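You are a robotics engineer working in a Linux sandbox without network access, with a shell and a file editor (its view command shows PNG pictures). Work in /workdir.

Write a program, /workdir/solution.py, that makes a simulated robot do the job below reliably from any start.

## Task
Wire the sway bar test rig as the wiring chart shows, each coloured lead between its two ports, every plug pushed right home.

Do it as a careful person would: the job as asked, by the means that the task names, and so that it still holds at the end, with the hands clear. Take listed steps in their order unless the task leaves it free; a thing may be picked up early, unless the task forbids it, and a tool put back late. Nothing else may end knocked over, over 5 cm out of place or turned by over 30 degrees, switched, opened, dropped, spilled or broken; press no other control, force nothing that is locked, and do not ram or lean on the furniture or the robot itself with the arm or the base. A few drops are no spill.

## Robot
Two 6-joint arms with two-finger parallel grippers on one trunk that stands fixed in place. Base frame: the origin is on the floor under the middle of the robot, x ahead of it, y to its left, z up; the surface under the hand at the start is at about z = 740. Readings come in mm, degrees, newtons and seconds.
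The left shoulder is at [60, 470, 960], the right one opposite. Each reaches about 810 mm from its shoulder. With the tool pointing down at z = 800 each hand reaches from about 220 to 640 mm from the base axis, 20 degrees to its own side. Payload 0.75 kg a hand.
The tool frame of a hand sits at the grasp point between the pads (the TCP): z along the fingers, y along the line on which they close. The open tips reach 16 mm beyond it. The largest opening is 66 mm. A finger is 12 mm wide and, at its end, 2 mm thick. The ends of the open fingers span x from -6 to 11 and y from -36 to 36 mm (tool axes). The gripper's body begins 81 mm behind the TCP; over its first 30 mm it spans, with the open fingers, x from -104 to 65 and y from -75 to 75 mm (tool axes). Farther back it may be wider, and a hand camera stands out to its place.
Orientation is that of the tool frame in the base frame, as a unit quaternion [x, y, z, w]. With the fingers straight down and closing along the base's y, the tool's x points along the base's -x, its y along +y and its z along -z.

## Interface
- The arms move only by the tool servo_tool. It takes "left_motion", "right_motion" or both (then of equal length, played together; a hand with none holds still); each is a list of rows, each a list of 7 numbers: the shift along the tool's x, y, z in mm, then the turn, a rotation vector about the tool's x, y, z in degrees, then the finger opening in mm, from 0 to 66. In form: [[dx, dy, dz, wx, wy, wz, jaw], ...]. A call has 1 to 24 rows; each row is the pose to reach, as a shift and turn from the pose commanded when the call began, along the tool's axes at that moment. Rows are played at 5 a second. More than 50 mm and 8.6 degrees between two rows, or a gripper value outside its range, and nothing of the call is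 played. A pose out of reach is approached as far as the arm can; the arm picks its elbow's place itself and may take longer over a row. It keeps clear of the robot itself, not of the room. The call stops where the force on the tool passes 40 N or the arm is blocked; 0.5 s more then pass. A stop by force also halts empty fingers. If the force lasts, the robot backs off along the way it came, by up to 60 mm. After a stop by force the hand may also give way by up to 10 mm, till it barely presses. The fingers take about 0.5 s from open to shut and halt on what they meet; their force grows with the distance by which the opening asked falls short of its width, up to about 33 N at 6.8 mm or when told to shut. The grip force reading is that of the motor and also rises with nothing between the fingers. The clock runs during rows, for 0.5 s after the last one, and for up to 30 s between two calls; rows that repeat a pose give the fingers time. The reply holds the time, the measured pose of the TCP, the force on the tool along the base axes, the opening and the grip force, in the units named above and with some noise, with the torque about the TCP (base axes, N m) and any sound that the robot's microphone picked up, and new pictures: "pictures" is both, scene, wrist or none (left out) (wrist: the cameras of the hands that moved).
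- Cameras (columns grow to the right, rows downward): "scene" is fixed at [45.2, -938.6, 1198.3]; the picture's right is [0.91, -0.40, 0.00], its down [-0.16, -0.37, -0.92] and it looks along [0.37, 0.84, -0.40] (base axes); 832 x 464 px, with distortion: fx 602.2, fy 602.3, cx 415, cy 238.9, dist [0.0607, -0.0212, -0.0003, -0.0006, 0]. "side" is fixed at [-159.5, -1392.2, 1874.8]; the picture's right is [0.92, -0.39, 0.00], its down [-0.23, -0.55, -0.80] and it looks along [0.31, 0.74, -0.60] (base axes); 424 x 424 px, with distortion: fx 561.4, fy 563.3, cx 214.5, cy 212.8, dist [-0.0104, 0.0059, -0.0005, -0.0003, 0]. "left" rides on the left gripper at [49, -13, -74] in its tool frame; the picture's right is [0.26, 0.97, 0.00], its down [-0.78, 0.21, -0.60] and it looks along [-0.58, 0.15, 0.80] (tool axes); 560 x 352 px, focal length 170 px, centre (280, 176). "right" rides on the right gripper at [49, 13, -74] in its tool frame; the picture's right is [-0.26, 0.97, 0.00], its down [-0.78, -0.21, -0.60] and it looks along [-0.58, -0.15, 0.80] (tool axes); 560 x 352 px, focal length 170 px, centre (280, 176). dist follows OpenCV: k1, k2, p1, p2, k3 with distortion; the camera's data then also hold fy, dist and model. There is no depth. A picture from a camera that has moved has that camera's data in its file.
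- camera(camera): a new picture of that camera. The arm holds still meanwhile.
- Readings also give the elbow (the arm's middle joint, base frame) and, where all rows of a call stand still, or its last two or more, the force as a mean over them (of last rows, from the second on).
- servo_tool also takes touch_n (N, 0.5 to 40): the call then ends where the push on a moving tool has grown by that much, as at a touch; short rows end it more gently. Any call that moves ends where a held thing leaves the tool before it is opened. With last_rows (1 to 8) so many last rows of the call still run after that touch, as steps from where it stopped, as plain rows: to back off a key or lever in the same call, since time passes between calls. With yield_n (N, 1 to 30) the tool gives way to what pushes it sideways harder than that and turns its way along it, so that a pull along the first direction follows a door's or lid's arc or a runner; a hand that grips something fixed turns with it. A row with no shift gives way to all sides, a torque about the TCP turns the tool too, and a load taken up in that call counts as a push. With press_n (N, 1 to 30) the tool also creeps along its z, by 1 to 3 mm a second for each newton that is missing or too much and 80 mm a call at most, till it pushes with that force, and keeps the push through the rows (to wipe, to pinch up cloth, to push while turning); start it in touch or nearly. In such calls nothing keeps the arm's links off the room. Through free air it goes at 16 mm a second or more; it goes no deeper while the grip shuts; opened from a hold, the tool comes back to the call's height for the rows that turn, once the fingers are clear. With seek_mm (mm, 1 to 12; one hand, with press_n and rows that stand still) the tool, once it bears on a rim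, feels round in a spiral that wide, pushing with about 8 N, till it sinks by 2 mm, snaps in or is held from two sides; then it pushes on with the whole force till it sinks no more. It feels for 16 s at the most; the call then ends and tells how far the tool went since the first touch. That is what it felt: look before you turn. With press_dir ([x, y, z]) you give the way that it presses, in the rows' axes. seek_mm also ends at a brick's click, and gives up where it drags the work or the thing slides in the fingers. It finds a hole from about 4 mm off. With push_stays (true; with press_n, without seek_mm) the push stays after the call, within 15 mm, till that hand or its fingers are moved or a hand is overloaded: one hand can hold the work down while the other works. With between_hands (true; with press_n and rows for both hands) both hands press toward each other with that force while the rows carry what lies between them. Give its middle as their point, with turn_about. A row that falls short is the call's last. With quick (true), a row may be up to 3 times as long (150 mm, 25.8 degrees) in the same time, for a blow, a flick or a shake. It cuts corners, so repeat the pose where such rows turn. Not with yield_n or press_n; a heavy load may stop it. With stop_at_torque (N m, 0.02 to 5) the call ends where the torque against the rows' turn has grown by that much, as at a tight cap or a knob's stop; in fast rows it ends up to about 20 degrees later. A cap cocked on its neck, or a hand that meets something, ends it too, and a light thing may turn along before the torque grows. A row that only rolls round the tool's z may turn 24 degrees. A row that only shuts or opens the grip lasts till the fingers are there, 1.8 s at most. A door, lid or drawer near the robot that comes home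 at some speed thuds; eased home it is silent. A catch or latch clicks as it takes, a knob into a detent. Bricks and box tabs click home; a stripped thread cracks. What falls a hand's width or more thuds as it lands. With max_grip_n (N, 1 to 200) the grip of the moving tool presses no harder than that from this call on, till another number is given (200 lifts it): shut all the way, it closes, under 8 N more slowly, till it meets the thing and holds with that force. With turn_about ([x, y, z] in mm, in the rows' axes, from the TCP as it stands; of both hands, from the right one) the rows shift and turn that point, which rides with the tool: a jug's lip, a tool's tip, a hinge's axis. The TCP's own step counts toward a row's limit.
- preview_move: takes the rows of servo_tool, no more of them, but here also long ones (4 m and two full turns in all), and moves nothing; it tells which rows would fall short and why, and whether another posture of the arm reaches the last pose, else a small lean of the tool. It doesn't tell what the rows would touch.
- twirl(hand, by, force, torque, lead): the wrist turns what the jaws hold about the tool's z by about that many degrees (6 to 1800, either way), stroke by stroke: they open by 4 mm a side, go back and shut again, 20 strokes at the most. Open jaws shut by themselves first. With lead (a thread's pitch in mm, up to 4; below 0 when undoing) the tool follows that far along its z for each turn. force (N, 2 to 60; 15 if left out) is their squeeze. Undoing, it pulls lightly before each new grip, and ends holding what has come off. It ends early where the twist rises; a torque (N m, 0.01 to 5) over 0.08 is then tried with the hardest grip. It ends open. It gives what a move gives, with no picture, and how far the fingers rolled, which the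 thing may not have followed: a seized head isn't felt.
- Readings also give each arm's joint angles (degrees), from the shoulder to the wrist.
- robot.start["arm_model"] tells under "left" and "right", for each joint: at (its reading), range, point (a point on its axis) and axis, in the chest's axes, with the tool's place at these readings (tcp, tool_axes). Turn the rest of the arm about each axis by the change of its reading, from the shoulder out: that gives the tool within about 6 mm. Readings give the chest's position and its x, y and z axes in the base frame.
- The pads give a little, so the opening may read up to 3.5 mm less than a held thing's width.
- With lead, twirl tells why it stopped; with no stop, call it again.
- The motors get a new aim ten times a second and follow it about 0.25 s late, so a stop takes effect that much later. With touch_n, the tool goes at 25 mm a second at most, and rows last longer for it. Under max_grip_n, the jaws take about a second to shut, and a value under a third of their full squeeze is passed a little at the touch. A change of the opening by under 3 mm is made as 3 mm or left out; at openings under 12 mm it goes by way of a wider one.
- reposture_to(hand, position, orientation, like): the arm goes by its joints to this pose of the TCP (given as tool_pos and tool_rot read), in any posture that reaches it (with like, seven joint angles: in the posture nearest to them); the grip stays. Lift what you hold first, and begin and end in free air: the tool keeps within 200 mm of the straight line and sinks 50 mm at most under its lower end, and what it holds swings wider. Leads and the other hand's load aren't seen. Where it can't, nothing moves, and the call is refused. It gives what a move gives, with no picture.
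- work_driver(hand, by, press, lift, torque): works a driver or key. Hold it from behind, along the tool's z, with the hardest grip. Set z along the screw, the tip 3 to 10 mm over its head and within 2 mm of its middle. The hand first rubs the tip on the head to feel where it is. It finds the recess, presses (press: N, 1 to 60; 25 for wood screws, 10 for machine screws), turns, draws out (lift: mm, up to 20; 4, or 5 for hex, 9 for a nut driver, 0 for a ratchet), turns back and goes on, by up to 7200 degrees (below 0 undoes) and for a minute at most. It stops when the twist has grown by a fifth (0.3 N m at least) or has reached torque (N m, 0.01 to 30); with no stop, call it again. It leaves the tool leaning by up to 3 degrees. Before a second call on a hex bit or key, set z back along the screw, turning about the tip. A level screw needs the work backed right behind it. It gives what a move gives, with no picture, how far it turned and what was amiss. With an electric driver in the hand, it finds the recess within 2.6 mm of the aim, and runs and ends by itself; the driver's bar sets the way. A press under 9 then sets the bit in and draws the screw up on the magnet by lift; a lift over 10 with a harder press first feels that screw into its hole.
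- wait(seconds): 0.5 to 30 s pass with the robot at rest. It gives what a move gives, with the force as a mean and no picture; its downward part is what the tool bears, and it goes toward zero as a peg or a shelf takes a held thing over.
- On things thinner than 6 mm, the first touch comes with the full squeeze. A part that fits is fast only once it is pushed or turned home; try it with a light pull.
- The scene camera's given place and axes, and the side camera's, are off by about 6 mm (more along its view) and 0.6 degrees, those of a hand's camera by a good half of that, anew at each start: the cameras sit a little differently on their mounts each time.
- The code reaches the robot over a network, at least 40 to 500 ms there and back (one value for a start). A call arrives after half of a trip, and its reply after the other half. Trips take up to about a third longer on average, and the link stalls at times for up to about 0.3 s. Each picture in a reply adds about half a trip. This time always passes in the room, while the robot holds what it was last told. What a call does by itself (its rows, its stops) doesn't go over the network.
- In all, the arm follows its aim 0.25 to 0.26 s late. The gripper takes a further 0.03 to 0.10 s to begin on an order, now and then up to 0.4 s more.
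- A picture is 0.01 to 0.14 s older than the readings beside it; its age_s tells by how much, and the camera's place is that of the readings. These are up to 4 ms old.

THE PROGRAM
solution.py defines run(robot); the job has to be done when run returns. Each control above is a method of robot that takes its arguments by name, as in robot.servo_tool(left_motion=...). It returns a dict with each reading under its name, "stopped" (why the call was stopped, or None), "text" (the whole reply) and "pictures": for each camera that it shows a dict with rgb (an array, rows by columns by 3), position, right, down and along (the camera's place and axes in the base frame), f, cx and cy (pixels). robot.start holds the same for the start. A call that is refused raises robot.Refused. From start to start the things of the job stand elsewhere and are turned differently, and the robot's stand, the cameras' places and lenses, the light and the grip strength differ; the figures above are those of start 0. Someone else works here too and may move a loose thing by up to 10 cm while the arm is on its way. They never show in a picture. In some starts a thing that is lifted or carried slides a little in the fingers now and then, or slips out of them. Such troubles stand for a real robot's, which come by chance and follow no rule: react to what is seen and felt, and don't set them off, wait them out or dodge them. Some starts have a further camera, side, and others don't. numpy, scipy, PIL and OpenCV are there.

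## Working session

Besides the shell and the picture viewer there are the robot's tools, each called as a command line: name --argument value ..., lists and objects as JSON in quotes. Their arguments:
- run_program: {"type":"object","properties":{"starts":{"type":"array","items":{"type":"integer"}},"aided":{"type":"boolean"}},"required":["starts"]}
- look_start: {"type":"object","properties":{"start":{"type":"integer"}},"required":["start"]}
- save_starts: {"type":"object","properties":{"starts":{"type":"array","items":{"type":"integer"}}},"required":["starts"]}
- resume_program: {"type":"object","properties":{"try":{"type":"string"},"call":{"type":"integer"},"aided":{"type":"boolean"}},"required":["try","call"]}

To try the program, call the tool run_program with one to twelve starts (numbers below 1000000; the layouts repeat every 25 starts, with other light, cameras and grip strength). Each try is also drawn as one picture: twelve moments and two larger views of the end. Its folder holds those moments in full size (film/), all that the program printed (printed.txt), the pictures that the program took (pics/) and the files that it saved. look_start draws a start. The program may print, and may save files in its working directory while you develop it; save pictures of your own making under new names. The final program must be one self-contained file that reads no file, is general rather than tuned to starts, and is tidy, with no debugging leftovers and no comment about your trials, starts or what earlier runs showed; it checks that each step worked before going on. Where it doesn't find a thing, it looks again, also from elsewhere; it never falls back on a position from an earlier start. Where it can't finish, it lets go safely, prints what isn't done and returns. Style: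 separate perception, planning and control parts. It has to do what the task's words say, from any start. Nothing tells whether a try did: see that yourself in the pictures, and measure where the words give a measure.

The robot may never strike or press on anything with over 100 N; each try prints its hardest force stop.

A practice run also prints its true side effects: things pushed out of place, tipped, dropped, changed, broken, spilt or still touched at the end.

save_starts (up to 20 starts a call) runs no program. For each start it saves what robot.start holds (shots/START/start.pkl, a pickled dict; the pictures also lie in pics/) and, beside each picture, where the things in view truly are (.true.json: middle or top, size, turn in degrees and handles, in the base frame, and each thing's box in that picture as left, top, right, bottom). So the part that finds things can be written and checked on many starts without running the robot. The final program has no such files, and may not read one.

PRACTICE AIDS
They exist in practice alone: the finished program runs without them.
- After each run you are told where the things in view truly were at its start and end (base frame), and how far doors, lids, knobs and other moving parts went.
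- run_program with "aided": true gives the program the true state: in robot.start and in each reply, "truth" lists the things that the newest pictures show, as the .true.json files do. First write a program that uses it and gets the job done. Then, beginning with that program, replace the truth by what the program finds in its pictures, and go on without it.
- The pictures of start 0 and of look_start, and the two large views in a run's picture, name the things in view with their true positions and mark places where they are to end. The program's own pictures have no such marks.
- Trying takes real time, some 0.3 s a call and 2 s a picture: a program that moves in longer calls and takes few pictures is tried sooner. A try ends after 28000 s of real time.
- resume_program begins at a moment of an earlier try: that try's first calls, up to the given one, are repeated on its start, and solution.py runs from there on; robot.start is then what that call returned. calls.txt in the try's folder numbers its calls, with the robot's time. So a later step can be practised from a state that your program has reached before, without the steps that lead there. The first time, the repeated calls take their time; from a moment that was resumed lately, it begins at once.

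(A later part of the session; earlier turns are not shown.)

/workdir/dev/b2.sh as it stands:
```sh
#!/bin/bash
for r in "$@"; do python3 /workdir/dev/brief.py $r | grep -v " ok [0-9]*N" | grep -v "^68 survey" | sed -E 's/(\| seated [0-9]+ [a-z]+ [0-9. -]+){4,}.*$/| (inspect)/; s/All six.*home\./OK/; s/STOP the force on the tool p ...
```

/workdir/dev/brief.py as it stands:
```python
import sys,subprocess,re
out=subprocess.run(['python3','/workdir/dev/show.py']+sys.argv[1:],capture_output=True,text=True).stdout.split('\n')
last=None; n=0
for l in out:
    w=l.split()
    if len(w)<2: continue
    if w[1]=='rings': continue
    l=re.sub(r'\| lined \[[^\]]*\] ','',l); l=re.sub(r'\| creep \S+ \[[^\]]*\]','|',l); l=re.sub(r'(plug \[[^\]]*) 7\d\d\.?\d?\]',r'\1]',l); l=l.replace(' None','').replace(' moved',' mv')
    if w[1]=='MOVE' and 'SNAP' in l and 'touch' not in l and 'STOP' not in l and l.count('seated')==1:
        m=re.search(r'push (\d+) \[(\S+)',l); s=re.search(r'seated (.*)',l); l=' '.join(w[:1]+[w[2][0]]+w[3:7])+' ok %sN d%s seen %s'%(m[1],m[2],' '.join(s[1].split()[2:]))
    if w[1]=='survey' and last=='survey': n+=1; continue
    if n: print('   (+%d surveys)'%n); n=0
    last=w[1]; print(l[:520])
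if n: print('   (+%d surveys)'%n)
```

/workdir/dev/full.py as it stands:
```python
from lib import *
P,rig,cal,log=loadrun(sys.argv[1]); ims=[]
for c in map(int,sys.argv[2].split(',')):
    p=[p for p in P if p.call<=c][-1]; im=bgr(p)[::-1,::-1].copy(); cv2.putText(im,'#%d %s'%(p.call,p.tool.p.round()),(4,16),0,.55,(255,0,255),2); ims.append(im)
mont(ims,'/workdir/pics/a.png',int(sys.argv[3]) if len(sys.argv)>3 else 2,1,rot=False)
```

run_program --starts '[33,35,50,52,53,54,55,56,57,59,61,76]'

```text
start 33: the program ran to its end; ended at 1218 s after 617 calls; force stops 0; side effects: none; picture: runs/021_start33/film.png
truly, at the start (base frame, mm): red test lead middle [378.0, 170.0, 744.0]; red plug middle [506.0, 127.0, 747.0], turned -121.0 degrees; red plug middle [469.0, 75.0, 747.0], turned -120.0 degrees; yellow test lead middle [359.0, 188.0, 744.0]; yellow plug middle [470.0, 256.0, 747.0], turned -76.0 degrees; yellow plug middle [494.0, 203.0, 747.0], turned -70.0 degrees; black test lead middle [339.0, -185.0, 743.0]; black plug middle [448.0, -109.0, 747.0], turned -67.0 degrees; black plug middle [469.0, -161.0, 747.0], turned -67.0 degrees; white test lead middle [339.0, -52.0, 743.0]; white plug middle [452.0, 17.0, 747.0], turned -71.0 degrees; white plug middle [470.0, -36.0, 747.0], turned -71.0 degrees; blue test lead middle [269.0, -432.0, 744.0]; blue plug middle [382.0, -364.0, 747.0], turned -75.0 degrees; blue plug middle [407.0, -434.0, 747.0], turned -80.0 degrees; green test lead middle [343.0, -382.0, 743.0]
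truly, at the end (base frame, mm): red test lead middle [403.0, 144.0, 756.0]; red plug middle [528.0, 200.0, 776.0], turned -90.0 degrees; red plug middle [528.0, 75.0, 776.0], turned -90.0 degrees; yellow test lead middle [455.0, -1.0, 777.0]; yellow plug middle [528.0, 155.0, 776.0], turned -89.0 degrees; yellow plug middle [528.0, -140.0, 776.0], turned 90.0 degrees; black test lead middle [407.0, -99.0, 753.0]; black plug middle [528.0, -15.0, 776.0], turned -90.0 degrees; black plug middle [528.0, -185.0, 776.0], turned -90.0 degrees; white test lead middle [418.0, -98.0, 757.0]; white plug middle [528.0, 30.0, 776.0], turned -90.0 degrees; white plug middle [528.0, -230.0, 776.0], turned -90.0 degrees; blue test lead middle [413.0, -340.0, 758.0]; blue plug middle [528.0, -400.0, 776.0], turned -90.0 degrees; blue plug middle [528.0, -275.0, 776.0], turned -90.0 degrees; green test lead middle [426.0, -207.0, 759.0]
All six leads are wired as the chart shows, and all twelve plugs have snapped home.
calls 618 clock 1218.2 real 1713 setbacks 0

start 35: the program ran to its end; ended at 1086 s after 591 calls; force stops 0; side effects: none; picture: runs/021_start35/film.png
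truly, at the start (base frame, mm): red test lead middle [322.0, 40.0, 743.0]; red plug middle [432.0, 114.0, 747.0], turned -68.0 degrees; red plug middle [453.0, 62.0, 747.0], turned -68.0 degrees; yellow test lead middle [314.0, 291.0, 743.0]; yellow plug middle [443.0, 260.0, 747.0], turned -116.0 degrees; yellow plug middle [419.0, 210.0, 747.0], turned -116.0 degrees; black test lead middle [290.0, -113.0, 743.0]; black plug middle [420.0, -136.0, 747.0], turned -115.0 degrees; black plug middle [398.0, -190.0, 747.0], turned -111.0 degrees; white test lead middle [383.0, -139.0, 744.0]; white plug middle [497.0, -71.0, 747.0], turned -72.0 degrees; white plug middle [513.0, -124.0, 747.0], turned -71.0 degrees; blue test lead middle [375.0, -529.0, 743.0]; blue plug middle [466.0, -431.0, 747.0], turned -55.0 degrees; blue plug middle [498.0, -477.0, 747.0], turned -55.0 degrees; green test lead middle [359.0, -293.0, 743.0]
truly, at the end (base frame, mm): red test lead middle [415.0, 108.0, 760.0]; red plug middle [528.0, 200.0, 776.0], turned -89.0 degrees; red plug middle [528.0, 75.0, 776.0], turned -90.0 degrees; yellow test lead middle [455.0, 10.0, 773.0]; yellow plug middle [528.0, 155.0, 776.0], turned -90.0 degrees; yellow plug middle [528.0, -140.0, 776.0], turned 61.0 degrees; black test lead middle [461.0, -73.0, 756.0]; black plug middle [528.0, -185.0, 776.0], turned -90.0 degrees; black plug middle [528.0, -15.0, 776.0], turned -89.0 degrees; white test lead middle [465.0, -92.0, 757.0]; white plug middle [528.0, -230.0, 776.0], turned -91.0 degrees; white plug middle [528.0, 30.0, 776.0], turned -90.0 degrees; blue test lead middle [413.0, -342.0, 758.0]; blue plug middle [528.0, -400.0, 776.0], turned -90.0 degrees; blue plug middle [528.0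, -275.0, 776.0], turned -90.0 degrees; green test lead middle [427.0, -207.0, 757.0]
All six leads are wired as the chart shows, and all twelve plugs have snapped home.
calls 592 clock 1085.9 real 1620 setbacks 1

start 50: the program ran to its end; ended at 994 s after 561 calls; force stops 0; side effects: none; picture: runs/021_start50/film.png
truly, at the start (base frame, mm): red test lead middle [307.0, 10.0, 743.0]; red plug middle [414.0, 90.0, 747.0], turned -65.0 degrees; red plug middle [437.0, 38.0, 747.0], turned -65.0 degrees; yellow test lead middle [323.0, 208.0, 743.0]; yellow plug middle [450.0, 249.0, 747.0], turned -84.0 degrees; yellow plug middle [455.0, 193.0, 747.0], turned -84.0 degrees; black test lead middle [353.0, -102.0, 744.0]; black plug middle [489.0, -121.0, 747.0], turned -109.0 degrees; black plug middle [460.0, -171.0, 747.0], turned -108.0 degrees; white test lead middle [291.0, -88.0, 744.0]; white plug middle [405.0, -29.0, 747.0], turned -72.0 degrees; white plug middle [426.0, -78.0, 747.0], turned -83.0 degrees; blue test lead middle [406.0, -517.0, 743.0]; blue plug middle [511.0, -435.0, 747.0], turned -64.0 degrees; blue plug middle [535.0, -486.0, 747.0], turned -64.0 degrees; green test lead middle [364.0, -349.0, 743.0]
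truly, at the end (base frame, mm): red test lead middle [408.0, 133.0, 768.0]; red plug middle [528.0, 75.0, 776.0], turned -123.0 degrees; red plug middle [528.0, 200.0, 776.0], turned -90.0 degrees; yellow test lead middle [435.0, 9.0, 768.0]; yellow plug middle [528.0, -140.0, 776.0], turned -91.0 degrees; yellow plug middle [528.0, 155.0, 776.0], turned -89.0 degrees; black test lead middle [406.0, -102.0, 755.0]; black plug middle [528.0, -15.0, 776.0], turned -90.0 degrees; black plug middle [528.0, -185.0, 776.0], turned -90.0 degrees; white test lead middle [418.0, -98.0, 757.0]; white plug middle [528.0, 30.0, 776.0], turned -90.0 degrees; white plug middle [528.0, -230.0, 776.0], turned -90.0 degrees; blue test lead middle [413.0, -341.0, 758.0]; blue plug middle [528.0, -400.0, 776.0], turned -90.0 degrees; blue plug middle [528.0, -275.0, 776.0], turned -90.0 degrees; green test lead middle [427.0, -207.0, 759.0]
All six leads are wired as the chart shows, and all twelve plugs have snapped home.
calls 562 clock 994.3 real 1545 setbacks 0

start 52: the program ran to its end; ended at 1262 s after 567 calls; force stops 0; side effects: none; picture: runs/021_start52/film.png
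truly, at the start (base frame, mm): red test lead middle [320.0, 57.0, 744.0]; red plug middle [443.0, 119.0, 747.0], turned -74.0 degrees; red plug middle [447.0, 66.0, 747.0], turned -73.0 degrees; yellow test lead middle [333.0, 138.0, 743.0]; yellow plug middle [434.0, 223.0, 747.0], turned -61.0 degrees; yellow plug middle [462.0, 175.0, 747.0], turned -61.0 degrees; black test lead middle [345.0, -65.0, 744.0]; black plug middle [464.0, -121.0, 747.0], turned -127.0 degrees; black plug middle [432.0, -166.0, 747.0], turned -128.0 degrees; white test lead middle [295.0, -9.0, 744.0]; white plug middle [417.0, 11.0, 747.0], turned -94.0 degrees; white plug middle [431.0, -21.0, 747.0], turned -88.0 degrees; blue test lead middle [347.0, -435.0, 743.0]; blue plug middle [477.0, -409.0, 747.0], turned -91.0 degrees; blue plug middle [476.0, -465.0, 747.0], turned -91.0 degrees; green test lead middle [385.0, -318.0, 743.0]
truly, at the end (base frame, mm): red test lead middle [424.0, 87.0, 757.0]; red plug middle [528.0, 200.0, 776.0], turned -89.0 degrees; red plug middle [528.0, 75.0, 776.0], turned -90.0 degrees; yellow test lead middle [434.0, 5.0, 773.0]; yellow plug middle [528.0, -140.0, 776.0], turned -91.0 degrees; yellow plug middle [528.0, 155.0, 776.0], turned -89.0 degrees; black test lead middle [406.0, -102.0, 755.0]; black plug middle [528.0, -15.0, 776.0], turned -90.0 degrees; black plug middle [528.0, -185.0, 776.0], turned -90.0 degrees; white test lead middle [419.0, -92.0, 756.0]; white plug middle [528.0, 30.0, 776.0], turned -90.0 degrees; white plug middle [528.0, -230.0, 776.0], turned -90.0 degrees; blue test lead middle [416.0, -323.0, 757.0]; blue plug middle [528.0, -400.0, 776.0], turned -91.0 degrees; blue plug middle [528.0, -275.0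, 776.0], turned -90.0 degrees; green test lead middle [428.0, -210.0, 759.0]
All six leads are wired as the chart shows, and all twelve plugs have snapped home.
calls 568 clock 1262.1 real 1627 setbacks 0

start 53: the program ran to its end; ended at 1064 s after 568 calls; force stops 0; side effects: none; picture: runs/021_start53/film.png
truly, at the start (base frame, mm): red test lead middle [360.0, 5.0, 743.0]; red plug middle [465.0, 86.0, 747.0], turned -65.0 degrees; red plug middle [489.0, 35.0, 747.0], turned -65.0 degrees; yellow test lead middle [368.0, 304.0, 743.0]; yellow plug middle [501.0, 293.0, 747.0], turned -107.0 degrees; yellow plug middle [485.0, 239.0, 747.0], turned -107.0 degrees; black test lead middle [359.0, -123.0, 744.0]; black plug middle [487.0, -160.0, 747.0], turned -118.0 degrees; black plug middle [459.0, -209.0, 747.0], turned -118.0 degrees; white test lead middle [331.0, -90.0, 743.0]; white plug middle [452.0, -38.0, 747.0], turned -78.0 degrees; white plug middle [464.0, -90.0, 747.0], turned -80.0 degrees; blue test lead middle [371.0, -357.0, 744.0]; blue plug middle [494.0, -408.0, 747.0], turned -121.0 degrees; blue plug middle [462.0, -454.0, 747.0], turned -127.0 degrees; green test lead middle [365.0, -371.0, 745.0]
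truly, at the end (base frame, mm): red test lead middle [451.0, 70.0, 768.0]; red plug middle [528.0, 75.0, 776.0], turned -90.0 degrees; red plug middle [528.0, 200.0, 776.0], turned -89.0 degrees; yellow test lead middle [454.0, 10.0, 770.0]; yellow plug middle [528.0, 155.0, 776.0], turned -90.0 degrees; yellow plug middle [528.0, -140.0, 776.0], turned -35.0 degrees; black test lead middle [444.0, -81.0, 757.0]; black plug middle [528.0, -185.0, 776.0], turned -91.0 degrees; black plug middle [528.0, -15.0, 776.0], turned -89.0 degrees; white test lead middle [444.0, -103.0, 769.0]; white plug middle [528.0, -230.0, 776.0], turned -90.0 degrees; white plug middle [528.0, 30.0, 776.0], turned -90.0 degrees; blue test lead middle [424.0, -311.0, 757.0]; blue plug middle [528.0, -400.0, 776.0], turned -91.0 degrees; blue plug middle [528.0, -275.0, 776.0], turned -90.0 degrees; green test lead middle [428.0, -210.0, 756.0]
All six leads are wired as the chart shows, and all twelve plugs have snapped home.
calls 569 clock 1063.9 real 1548 setbacks 0

start 54: the program ran to its end; ended at 1051 s after 489 calls; force stops 0; side effects: none; picture: runs/021_start54/film.png
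truly, at the start (base frame, mm): red test lead middle [287.0, 100.0, 743.0]; red plug middle [424.0, 114.0, 747.0], turned -94.0 degrees; red plug middle [409.0, 71.0, 747.0], turned -89.0 degrees; yellow test lead middle [282.0, 197.0, 743.0]; yellow plug middle [408.0, 238.0, 747.0], turned -84.0 degrees; yellow plug middle [414.0, 182.0, 747.0], turned -84.0 degrees; black test lead middle [347.0, -104.0, 743.0]; black plug middle [477.0, -132.0, 747.0], turned -114.0 degrees; black plug middle [454.0, -183.0, 747.0], turned -114.0 degrees; white test lead middle [296.0, 22.0, 743.0]; white plug middle [426.0, -4.0, 747.0], turned -112.0 degrees; white plug middle [405.0, -52.0, 747.0], turned -116.0 degrees; blue test lead middle [318.0, -409.0, 743.0]; blue plug middle [449.0, -388.0, 747.0], turned -93.0 degrees; blue plug middle [446.0, -444.0, 747.0], turned -93.0 degrees; green test lead middle [305.0, -286.0, 743.0]
truly, at the end (base frame, mm): red test lead middle [401.0, 135.0, 758.0]; red plug middle [528.0, 200.0, 776.0], turned -90.0 degrees; red plug middle [528.0, 75.0, 776.0], turned -90.0 degrees; yellow test lead middle [435.0, 8.0, 769.0]; yellow plug middle [528.0, -140.0, 776.0], turned -90.0 degrees; yellow plug middle [528.0, 155.0, 776.0], turned -89.0 degrees; black test lead middle [406.0, -102.0, 754.0]; black plug middle [528.0, -15.0, 776.0], turned -90.0 degrees; black plug middle [528.0, -185.0, 776.0], turned -90.0 degrees; white test lead middle [418.0, -99.0, 758.0]; white plug middle [528.0, 30.0, 776.0], turned -90.0 degrees; white plug middle [528.0, -230.0, 776.0], turned -90.0 degrees; blue test lead middle [413.0, -339.0, 758.0]; blue plug middle [528.0, -400.0, 776.0], turned -90.0 degrees; blue plug middle [528.0, -275.0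, 776.0], turned -90.0 degrees; green test lead middle [426.0, -207.0, 759.0]
All six leads are wired as the chart shows, and all twelve plugs have snapped home.
calls 490 clock 1050.8 real 1616 setbacks 0

start 55: the program ran to its end; ended at 1114 s after 574 calls; force stops 0; side effects: none; picture: runs/021_start55/film.png
truly, at the start (base frame, mm): red test lead middle [291.0, 151.0, 744.0]; red plug middle [426.0, 123.0, 747.0], turned -112.0 degrees; red plug middle [394.0, 75.0, 747.0], turned -112.0 degrees; yellow test lead middle [268.0, 132.0, 744.0]; yellow plug middle [371.0, 224.0, 747.0], turned -57.0 degrees; yellow plug middle [391.0, 168.0, 747.0], turned -60.0 degrees; black test lead middle [335.0, -92.0, 743.0]; black plug middle [457.0, -144.0, 747.0], turned -121.0 degrees; black plug middle [425.0, -190.0, 747.0], turned -127.0 degrees; white test lead middle [282.0, -17.0, 744.0]; white plug middle [416.0, 2.0, 747.0], turned -97.0 degrees; white plug middle [406.0, -61.0, 747.0], turned -93.0 degrees; blue test lead middle [269.0, -368.0, 743.0]; blue plug middle [402.0, -385.0, 747.0], turned -112.0 degrees; blue plug middle [381.0, -436.0, 747.0], turned -112.0 degrees; green test lead middle [295.0, -275.0, 743.0]
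truly, at the end (base frame, mm): red test lead middle [442.0, 74.0, 759.0]; red plug middle [528.0, 200.0, 776.0], turned -89.0 degrees; red plug middle [528.0, 75.0, 776.0], turned -90.0 degrees; yellow test lead middle [463.0, 3.0, 774.0]; yellow plug middle [528.0, 155.0, 776.0], turned -89.0 degrees; yellow plug middle [528.0, -140.0, 776.0], turned 1.0 degrees; black test lead middle [407.0, -104.0, 753.0]; black plug middle [528.0, -15.0, 776.0], turned -90.0 degrees; black plug middle [528.0, -185.0, 776.0], turned -90.0 degrees; white test lead middle [421.0, -105.0, 756.0]; white plug middle [528.0, 30.0, 776.0], turned -90.0 degrees; white plug middle [528.0, -230.0, 776.0], turned -90.0 degrees; blue test lead middle [402.0, -340.0, 757.0]; blue plug middle [528.0, -275.0, 776.0], turned -90.0 degrees; blue plug middle [528.0, -400.0, 776.0], turned -90.0 degrees; green test lead middle [450.0, -207.0, 766.0]
All six leads are wired as the chart shows, and all twelve plugs have snapped home.
calls 575 clock 1114.0 real 1696 setbacks 0

start 56: the program ran to its end; ended at 1518 s after 766 calls; force stops 0; side effects: none; picture: runs/021_start56/film.png
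truly, at the start (base frame, mm): red test lead middle [321.0, 58.0, 744.0]; red plug middle [451.0, 92.0, 747.0], turned -87.0 degrees; red plug middle [450.0, 36.0, 747.0], turned -90.0 degrees; yellow test lead middle [321.0, 234.0, 743.0]; yellow plug middle [451.0, 206.0, 747.0], turned -114.0 degrees; yellow plug middle [428.0, 155.0, 747.0], turned -114.0 degrees; black test lead middle [333.0, -218.0, 743.0]; black plug middle [449.0, -153.0, 747.0], turned -73.0 degrees; black plug middle [466.0, -207.0, 747.0], turned -73.0 degrees; white test lead middle [299.0, -9.0, 744.0]; white plug middle [424.0, -3.0, 747.0], turned -101.0 degrees; white plug middle [429.0, -54.0, 747.0], turned -98.0 degrees; blue test lead middle [328.0, -510.0, 743.0]; blue plug middle [420.0, -415.0, 747.0], turned -56.0 degrees; blue plug middle [451.0, -461.0, 747.0], turned -56.0 degrees; green test lead middle [367.0, -353.0, 743.0]
truly, at the end (base frame, mm): red test lead middle [471.0, 68.0, 775.0]; red plug middle [528.0, 75.0, 776.0], turned -89.0 degrees; red plug middle [528.0, 200.0, 776.0], turned -89.0 degrees; yellow test lead middle [434.0, 24.0, 765.0]; yellow plug middle [528.0, -140.0, 776.0], turned -90.0 degrees; yellow plug middle [528.0, 155.0, 776.0], turned -90.0 degrees; black test lead middle [406.0, -104.0, 754.0]; black plug middle [528.0, -16.0, 776.0], turned -89.0 degrees; black plug middle [528.0, -185.0, 776.0], turned -90.0 degrees; white test lead middle [426.0, -100.0, 756.0]; white plug middle [528.0, 30.0, 776.0], turned -89.0 degrees; white plug middle [528.0, -230.0, 776.0], turned -90.0 degrees; blue test lead middle [413.0, -338.0, 758.0]; blue plug middle [528.0, -400.0, 776.0], turned -90.0 degrees; blue plug middle [528.0, -275.0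, 776.0], turned -90.0 degrees; green test lead middle [484.0, -163.0, 774.0]
All six leads are wired as the chart shows, and all twelve plugs have snapped home.
calls 767 clock 1517.4 real 2270 setbacks 5

start 57: the program ran to its end; ended at 1764 s after 905 calls; force stops 4, the hardest at 52 N; side effects: none; picture: runs/021_start57/film.png
truly, at the start (base frame, mm): red test lead middle [364.0, 108.0, 743.0]; red plug middle [495.0, 131.0, 747.0], turned -92.0 degrees; red plug middle [493.0, 75.0, 747.0], turned -92.0 degrees; yellow test lead middle [369.0, 245.0, 743.0]; yellow plug middle [496.0, 284.0, 747.0], turned -85.0 degrees; yellow plug middle [501.0, 229.0, 747.0], turned -85.0 degrees; black test lead middle [319.0, -170.0, 758.0]; black plug middle [449.0, -164.0, 747.0], turned -175.0 degrees; black plug middle [438.0, -221.0, 747.0], turned -63.0 degrees; white test lead middle [329.0, -106.0, 743.0]; white plug middle [443.0, -41.0, 747.0], turned -74.0 degrees; white plug middle [462.0, -94.0, 747.0], turned -76.0 degrees; blue test lead middle [351.0, -456.0, 743.0]; blue plug middle [467.0, -393.0, 747.0], turned -74.0 degrees; blue plug middle [483.0, -447.0, 747.0], turned -74.0 degrees; green test lead middle [373.0, -343.0, 743.0]
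truly, at the end (base frame, mm): red test lead middle [402.0, 139.0, 756.0]; red plug middle [528.0, 200.0, 776.0], turned -90.0 degrees; red plug middle [528.0, 75.0, 776.0], turned -90.0 degrees; yellow test lead middle [436.0, 9.0, 768.0]; yellow plug middle [528.0, -140.0, 776.0], turned -90.0 degrees; yellow plug middle [528.0, 155.0, 776.0], turned -90.0 degrees; black test lead middle [443.0, -150.0, 779.0]; black plug middle [527.0, -185.0, 776.0], turned -79.0 degrees; black plug middle [528.0, -15.0, 776.0], turned 87.0 degrees; white test lead middle [444.0, -99.0, 757.0]; white plug middle [528.0, -230.0, 776.0], turned -90.0 degrees; white plug middle [528.0, 30.0, 776.0], turned -89.0 degrees; blue test lead middle [413.0, -340.0, 760.0]; blue plug middle [528.0, -400.0, 776.0], turned -90.0 degrees; blue plug middle [528.0, -275.0, 776.0], turned -89.0 degrees; green test lead middle [428.0, -210.0, 762.0]
Not done: the green plug is not pushed right home in port 6 from the left.
calls 906 clock 1763.6 real 2407 setbacks 9

start 59: the program ran to its end; ended at 1212 s after 561 calls; force stops 0; side effects: none; picture: runs/021_start59/film.png
truly, at the start (base frame, mm): red test lead middle [376.0, 113.0, 743.0]; red plug middle [505.0, 83.0, 747.0], turned -115.0 degrees; red plug middle [481.0, 32.0, 747.0], turned -117.0 degrees; yellow test lead middle [320.0, 209.0, 743.0]; yellow plug middle [461.0, 188.0, 747.0], turned -107.0 degrees; yellow plug middle [428.0, 168.0, 747.0], turned -92.0 degrees; black test lead middle [371.0, -179.0, 743.0]; black plug middle [501.0, -153.0, 747.0], turned -91.0 degrees; black plug middle [500.0, -209.0, 747.0], turned -91.0 degrees; white test lead middle [372.0, -19.0, 743.0]; white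 plug middle [505.0, -26.0, 747.0], turned -105.0 degrees; white plug middle [490.0, -80.0, 747.0], turned -106.0 degrees; blue test lead middle [336.0, -452.0, 744.0]; blue plug middle [463.0, -411.0, 747.0], turned -83.0 degrees; blue plug middle [467.0, -467.0, 747.0], turned -87.0 degrees; green test lead middle [329.0, -372.0, 743.0]
truly, at the end (base frame, mm): red test lead middle [447.0, 78.0, 765.0]; red plug middle [528.0, 75.0, 776.0], turned -90.0 degrees; red plug middle [528.0, 200.0, 776.0], turned -89.0 degrees; yellow test lead middle [434.0, 21.0, 759.0]; yellow plug middle [528.0, 155.0, 776.0], turned -90.0 degrees; yellow plug middle [528.0, -140.0, 776.0], turned -90.0 degrees; black test lead middle [406.0, -103.0, 754.0]; black plug middle [528.0, -15.0, 776.0], turned -90.0 degrees; black plug middle [528.0, -185.0, 776.0], turned -90.0 degrees; white test lead middle [418.0, -99.0, 757.0]; white plug middle [528.0, 30.0, 776.0], turned -90.0 degrees; white plug middle [528.0, -230.0, 776.0], turned -90.0 degrees; blue test lead middle [413.0, -339.0, 758.0]; blue plug middle [528.0, -400.0, 776.0], turned -90.0 degrees; blue plug middle [528.0, -275.0, 776.0], turned -90.0 degrees; green test lead middle [426.0, -207.0, 758.0]
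All six leads are wired as the chart shows, and all twelve plugs have snapped home.
calls 562 clock 1211.9 real 1672 setbacks 0

start 61: the program ran to its end; ended at 2071 s after 997 calls; force stops 4, the hardest at 57 N; side effects: none; picture: runs/021_start61/film.png
truly, at the start (base frame, mm): red test lead middle [378.0, 42.0, 744.0]; red plug middle [502.0, 81.0, 747.0], turned -87.0 degrees; red plug middle [505.0, 25.0, 747.0], turned -87.0 degrees; yellow test lead middle [298.0, 105.0, 743.0]; yellow plug middle [428.0, 132.0, 747.0], turned -90.0 degrees; yellow plug middle [428.0, 76.0, 747.0], turned -90.0 degrees; black test lead middle [324.0, -92.0, 743.0]; black plug middle [446.0, -144.0, 747.0], turned -125.0 degrees; black plug middle [414.0, -189.0, 747.0], turned -125.0 degrees; white test lead middle [284.0, 20.0, 743.0]; white plug middle [417.0, 19.0, 747.0], turned -102.0 degrees; white plug middle [405.0, -36.0, 747.0], turned -102.0 degrees; blue test lead middle [403.0, -483.0, 743.0]; blue plug middle [508.0, -402.0, 747.0], turned -65.0 degrees; blue plug middle [532.0, -453.0, 747.0], turned -65.0 degrees; green test lead middle [310.0, -310.0, 743.0]
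truly, at the end (base frame, mm): red test lead middle [497.0, 64.0, 785.0]; red plug middle [528.0, 75.0, 776.0], turned -90.0 degrees; red plug middle [528.0, 200.0, 776.0], turned -90.0 degrees; yellow test lead middle [450.0, -14.0, 764.0]; yellow plug middle [528.0, -140.0, 776.0], turned -90.0 degrees; yellow plug middle [528.0, 155.0, 776.0], turned -90.0 degrees; black test lead middle [429.0, -94.0, 760.0]; black plug middle [528.0, -185.0, 776.0], turned -90.0 degrees; black plug middle [528.0, -15.0, 776.0], turned -90.0 degrees; white test lead middle [474.0, -78.0, 780.0]; white plug middle [528.0, -230.0, 776.0], turned -90.0 degrees; white plug middle [528.0, 30.0, 776.0], turned 90.0 degrees; blue test lead middle [413.0, -339.0, 758.0]; blue plug middle [528.0, -400.0, 776.0], turned -90.0 degrees; blue plug middle [528.0, -275.0, 776.0], turned -90.0 degrees; green test lead middle [456.0, -171.0, 774.0]
All six leads are wired as the chart shows, and all twelve plugs have snapped home.
calls 998 clock 2070.6 real 3331 setbacks 16

start 76: the program ran to its end; ended at 1175 s after 588 calls; force stops 0; side effects: none; picture: runs/021_start76/film.png
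truly, at the start (base frame, mm): red test lead middle [291.0, 69.0, 743.0]; red plug middle [420.0, 103.0, 747.0], turned -87.0 degrees; red plug middle [422.0, 47.0, 747.0], turned -87.0 degrees; yellow test lead middle [395.0, 266.0, 743.0]; yellow plug middle [525.0, 293.0, 747.0], turned -90.0 degrees; yellow plug middle [525.0, 237.0, 747.0], turned -90.0 degrees; black test lead middle [354.0, -187.0, 743.0]; black plug middle [485.0, -165.0, 747.0], turned -93.0 degrees; black plug middle [483.0, -221.0, 747.0], turned -93.0 degrees; white test lead middle [292.0, -100.0, 743.0]; white plug middle [404.0, -29.0, 747.0], turned -70.0 degrees; white plug middle [423.0, -81.0, 747.0], turned -70.0 degrees; blue test lead middle [308.0, -380.0, 743.0]; blue plug middle [440.0, -385.0, 747.0], turned -104.0 degrees; blue plug middle [426.0, -439.0, 747.0], turned -104.0 degrees; green test lead middle [377.0, -309.0, 743.0]
truly, at the end (base frame, mm): red test lead middle [454.0, 64.0, 765.0]; red plug middle [528.0, 200.0, 776.0], turned -89.0 degrees; red plug middle [528.0, 75.0, 776.0], turned -90.0 degrees; yellow test lead middle [455.0, 2.0, 773.0]; yellow plug middle [528.0, 155.0, 776.0], turned -89.0 degrees; yellow plug middle [528.0, -140.0, 776.0], turned -74.0 degrees; black test lead middle [418.0, -108.0, 766.0]; black plug middle [528.0, -185.0, 776.0], turned -129.0 degrees; black plug middle [528.0, -15.0, 776.0], turned -90.0 degrees; white test lead middle [441.0, -101.0, 769.0]; white plug middle [528.0, -230.0, 776.0], turned -90.0 degrees; white plug middle [528.0, 30.0, 776.0], turned -89.0 degrees; blue test lead middle [414.0, -336.0, 758.0]; blue plug middle [528.0, -400.0, 776.0], turned -90.0 degrees; blue plug middle [528.0,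 -275.0, 776.0], turned -90.0 degrees; green test lead middle [427.0, -207.0, 757.0]
All six leads are wired as the chart shows, and all twelve plugs have snapped home.
calls 589 clock 1174.6 real 1666 setbacks 1
```

```bash
cd /workdir/dev; ./b2.sh 021_start57
```

```text
== 021_start57 Not done: the green plug is not pushed right home in port 6 from the left. calls 906 clock 1763.6 real 2407 setbacks 9 
126 PRESS 11 TF 15 | down -0.19 | gap 12.80 10:15. 12:15.8 14:17.1 | push 14 [19.6 0.5 -1.5] | seated 11 blue 14.88 0.94 281.11
244 MOVE left yellow [505.3 223.6] LAYOUT left 0.07 | plug [504.1 223.9] 4.54 mv [-1.2 0.4] 0.94 grip [-4. 1.4] 26 0.00 | down 0.48 | gap 12.80 | spot [361.7 333.6 752.4] 0.00
333 MOVE left yellow [415.6 288.4] LAYOUT right 6.58 | plug [414.8 288.1] 42.04 mv [-0.8 0.3] 0.94 grip [-4. 1.4] 26 0.00 | down 0.48 | gap 12.80 | spot [391.7 -35. 748.4] -45.00
385 MOVE left white [493.5 -51.4] LAYOUT left 0.17 | plug [493.2 -51.1] -47.56 mv [-0.4 0.] 0.94 grip [-4. 2.2] 26 0.00 | down 4.45 | gap 12.80 | spot [391.7 -51.4 748.4] -25.00
437 MOVE right white [408.1 -80.] 8 0.67 | plug [408. -80.4] -74.22 mv [0.3 -0.2] 0.89 grip [-4. 1.4] 26 0.03 | down 1.25 | gap 12.80 | STOP the force on the tool changed by as much
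445 SNAG [431. -163.2 812.3] 20
452 SETBACK the arm was stopped on its way
452 PRESS 6 TF 14 | down -2.81 | gap 18.30 10:15.2 12:16.7 14:17.4 | push 14 [17.8 0.4 -2.1] | seated 6 yellow 14.59 0.93 290.64
468 PRESS 7 TF 16 | down -1.06 | gap 12.80 10:14.9 12:15.3 14:16. | push 14 [17. 0.2 -0.8] | seated 7 black 16.14 0.86 259.16
486 MOVE right white [402.1 -98.8] 8 0.78 | plug [401.9 -99.2] -80.19 mv [0.3 -0.3] 0.91 grip [-4. 1.4] 26 0.01 | down 0.46 | gap 12.80 | 5:-14.8 8:-14. | push 10 [-10.4 9.4 0.1] | touch 0 3 | 5:-1. | push 8 [1.7 5.3 -1.] | STOP the arm was blocked; the commanded pose is now | push 10 [-0.3 12. -1.2] | touch 0 -3 | STOP the arm 
542 SETBACK the arm met something | spot [421.7 -347.5 748.4] -45.00 | STOP the force on the tool changed by as much
546 SNAG [426.8 -220.5 810.8] 23 | STOP | STOP
575 survey [(green [487 -277] 16 0.88) (blue [483 -452] 15 0.82) (white [404 -220] -48 0.74)]
578 MOVE right white [405.6 -220.3] 8 0.73 | plug [406.6 -221.1] -46.82 mv [1.2 0.1] 0.81 grip [2. 5.4] 20 0.73 | down -3.26 | gap 2.60
585 SETBACK the white plug was not gripped well
590 MOVE right green [486.7 -277.3] 5 1.02 | plug [486.1 -277.7] 17.35 mv [-0.7 -0.2] 0.95 grip [-4. 1.4] 26 0.00 | down -0.21 | gap 6.10
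597 SETBACK the green plug was not gripped well
604 MOVE right green [509.7 -298.2] 5 1.02 | plug [508.5 -298.3] 12.48 mv [-1.1 0.1] 0.95 grip [-4. 1.4] 26 0.00 | down 0.27 | STOP | gap 12.80 | | push 5 [9. -0.4 -0.7] | STOP the arm was blocked; the commanded pose is now 10:10.6 | push -6 [10.1 0.1 0.2] | seated 5 green 10.18 0.93 248.45
639 RING SHOWS 5
639 PRESS 5 FF 10 | STOP
641 SETBACK the arm was stopped on its way
644 PRESS 5 FF 10 | down 14.92
649 SETBACK the fingers came down on something
652 PRESS 5 FF 10 | down 14.95
657 SETBACK the fingers came down on something
660 PRESS 5 FF 10 | down 12.49
665 SETBACK the fingers came down on something
668 PRESS 5 FF 10 | down -11.14 | gap 11.30 | STOP the arm was blocked; the commanded pose is now | push 10 [11.1 1.3 -2.5] | seated 5 green 9.45 0.92 181.69
681 RING SHOWS 5
681 PRESS 5 FF 9 | down -1.56 | gap 13.00 | push 10 [14.1 0. -2.2] | STOP the arm was blocked; the commanded pose is now | push 12 [18. 0.4 -2.9] SNAP | seated 5 green 14.83 0.89 108.60
697 MOVE right blue [482.8 -451.4] 9 0.02 | plug [481. -452.] 14.93 mv [-1.9 -0.] 0.93 grip [-4. 1.4] 26 0.00 | down 0.09 | gap 5.80
704 SETBACK the blue plug was not gripped well
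798 survey []
   (+5 surveys)
```

```bash
cd /workdir/dev; awk '$1>=437 && $1<=546' ../runs/021_start57/dbg.txt | cut -c1-130 | grep -v creep | head -60; python3 full.py 021_start57 439,452,468,488,550,592 3
```

```text
437 MOVE right white [408.1 -80. ] 8 None 0.67
439   plug [408.  -80.4 747.4] -74.22 moved [ 0.3 -0.2] 0.89 grip [-4.   1.4] 26 0.03 
443   down err [ 0.   0.8 -1.3] 1.25
444   gap 12.80
445 STOP stopped in row 16 (right hand): the force on the tool changed by as much as was asked; the commanded pose now lies on the
445 SNAG [ 431.  -163.2  812.3] 20
452 SETBACK the arm was stopped on its way
452 PRESS 6 Seat(snapped=True, home=False, depth=14.816786884704413)
457   down err [ 1.3 -1.8  2.5] -2.81
458   gap 18.30
459   push 10 [15.2  0.2 -0.2] 
460   push 12 [16.7  0.4 -1.4] 
461   push 14 [17.4 -0.  -1.7] 
462   push 14 [17.8  0.4 -2.1] 
468   seated 6 yellow 14.59 0.93 290.64
468 PRESS 7 Seat(snapped=True, home=False, depth=16.185940452945538)
473   down err [-1.1 -2.9  1.5] -1.06
474   gap 12.80
475   push 10 [14.9  0.2 -0.7] 
476   push 12 [15.3  0.1 -0.8] 
477   push 14 [16.  -0.  -1.2] 
478   push 14 [17.   0.2 -0.8] 
484   seated 7 black 16.14 0.86 259.16
486 MOVE right white [402.1 -98.8] 8 None 0.78
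488   plug [401.9 -99.2 747.4] -80.19 moved [ 0.3 -0.3] 0.91 grip [-4.   1.4] 26 0.01 
492   down err [ 0.1  0.9 -0.5] 0.46
493   gap 12.80
494   touch 0 0
498   lined [-15.9  21.3   1.6]
502   lined [-16.   19.3   0.1]
506   lined [-15.5  18.8   0.6]
508   push 5 [-14.8  12.9  -3.7] 
509   push 8 [-14.    9.4  -2.7] 
510   push 10 [-10.4   9.4   0.1] 
511   touch 0 3
515   lined [-11.9  10.4   0.1]
519   lined [-11.5   9.   -0.5]
523   lined [-9.1  5.1  0.4]
526   push 5 [-1.   4.5 -0.9] 
527   push 8 [ 1.7  5.3 -1. ] 
528 STOP stopped in row 3 (right hand): the arm was blocked; the commanded pose is now the measured one []
528   push 10 [-0.3 12.  -1.2] 
529   touch 0 -3
533   lined [-7.4  4.7  1.9]
537   lined [-5.9  4.1  1. ]
541   lined [-7.9  3.5 -0. ]
542 STOP stopped in row 1 (right hand): the arm was blocked; the commanded pose is now the measured one []
542 SETBACK the arm met something
545   spot [ 421.7 -347.5  748.4] -45.00
546 STOP stopped in row 11 (right hand): the force on the tool changed by as much as was asked; the commanded pose now lies on the
546 SNAG [ 426.8 -220.5  810.8] 23
```

View /workdir/pics/a.png

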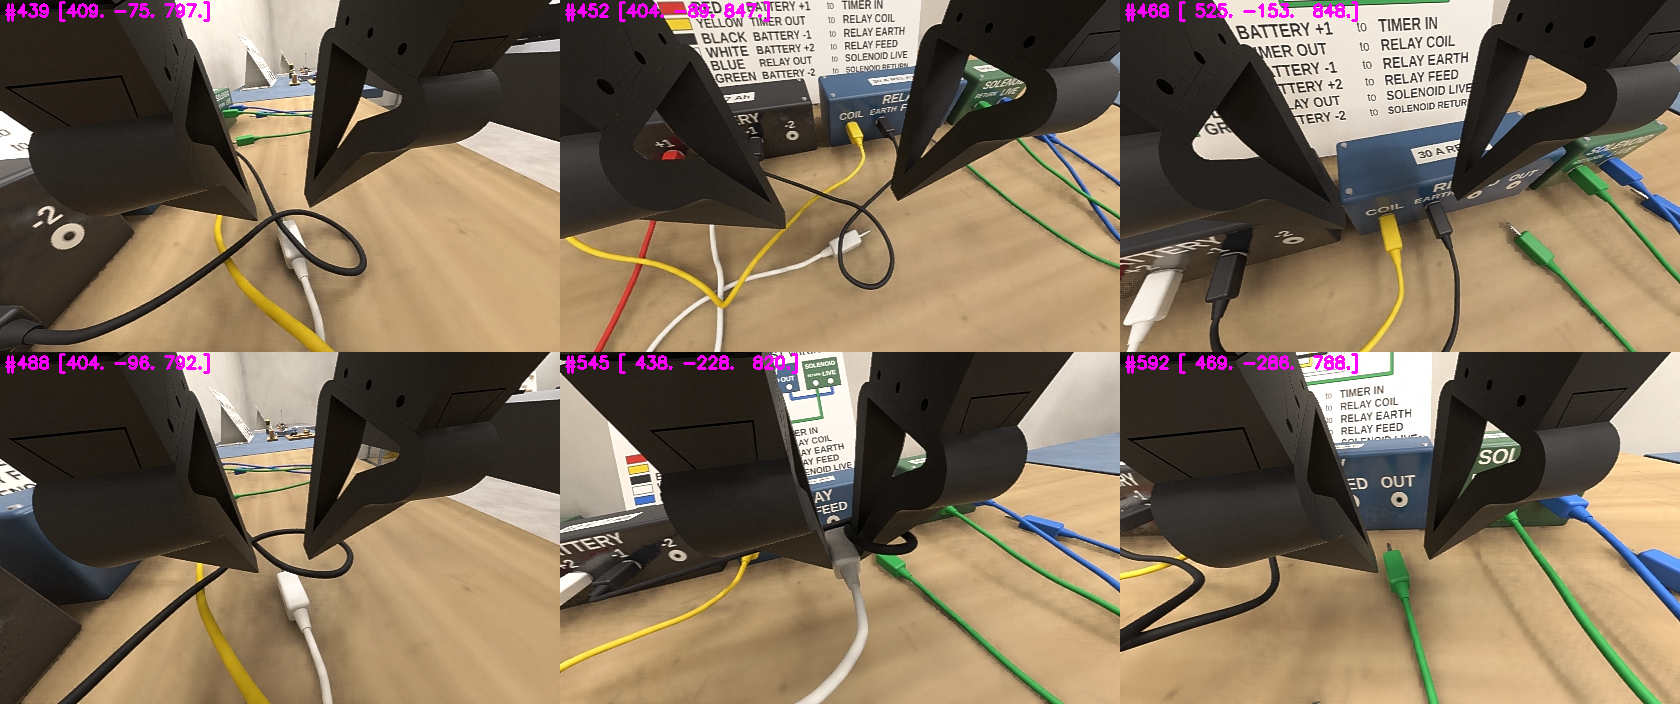

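```bash
cd /workdir/dev; python3 full.py 021_start57 556,580,606,639,681,697,699,720,900 3; awk '$1>=690' ../runs/021_start57/dbg.txt | cut -c1-150 | head -20
```

```text
695   seated 5 green 14.83 0.89 108.60
697 MOVE right blue [ 482.8 -451.4] 9 None 0.02
699   plug [ 481.  -452.   747.4] 14.93 moved [-1.9 -0. ] 0.93 grip [-4.   1.4] 26 0.00 
703   down err [ 2.5 -7.5 -1. ] 0.09
704   gap 5.80
704 SETBACK the blue plug was not gripped well
711 MOVE right blue [ 513.2 -462.5] 9 None 0.02
713   plug [ 512.7 -463.3  747.4] -3.61 moved [-0.5 -0.8] 0.94 grip [-4.   1.4] 26 0.25 
717   down err [ -3.6 -30.8   0.4] 0.87
718   gap 12.80
719   touch 0 0
723   lined [-11.2 -12.  -10. ]
727   lined [-6.8 -1.1 -6.2]
731   lined [-10.   -8.   -8.4]
732   creep -3 [-9.8  1.2 -4.9]
733   push 5 [-6.2 -1.1 -6. ] 
734   push 8 [ 1.  -0.6 -0.2] 
735   push 10 [ 6.6  0.1 -0.3] SNAP
736   push 10 [ 8.4 -0.2 -2. ] SNAP
742   seated 9 blue 15.39 0.95 391.79
```

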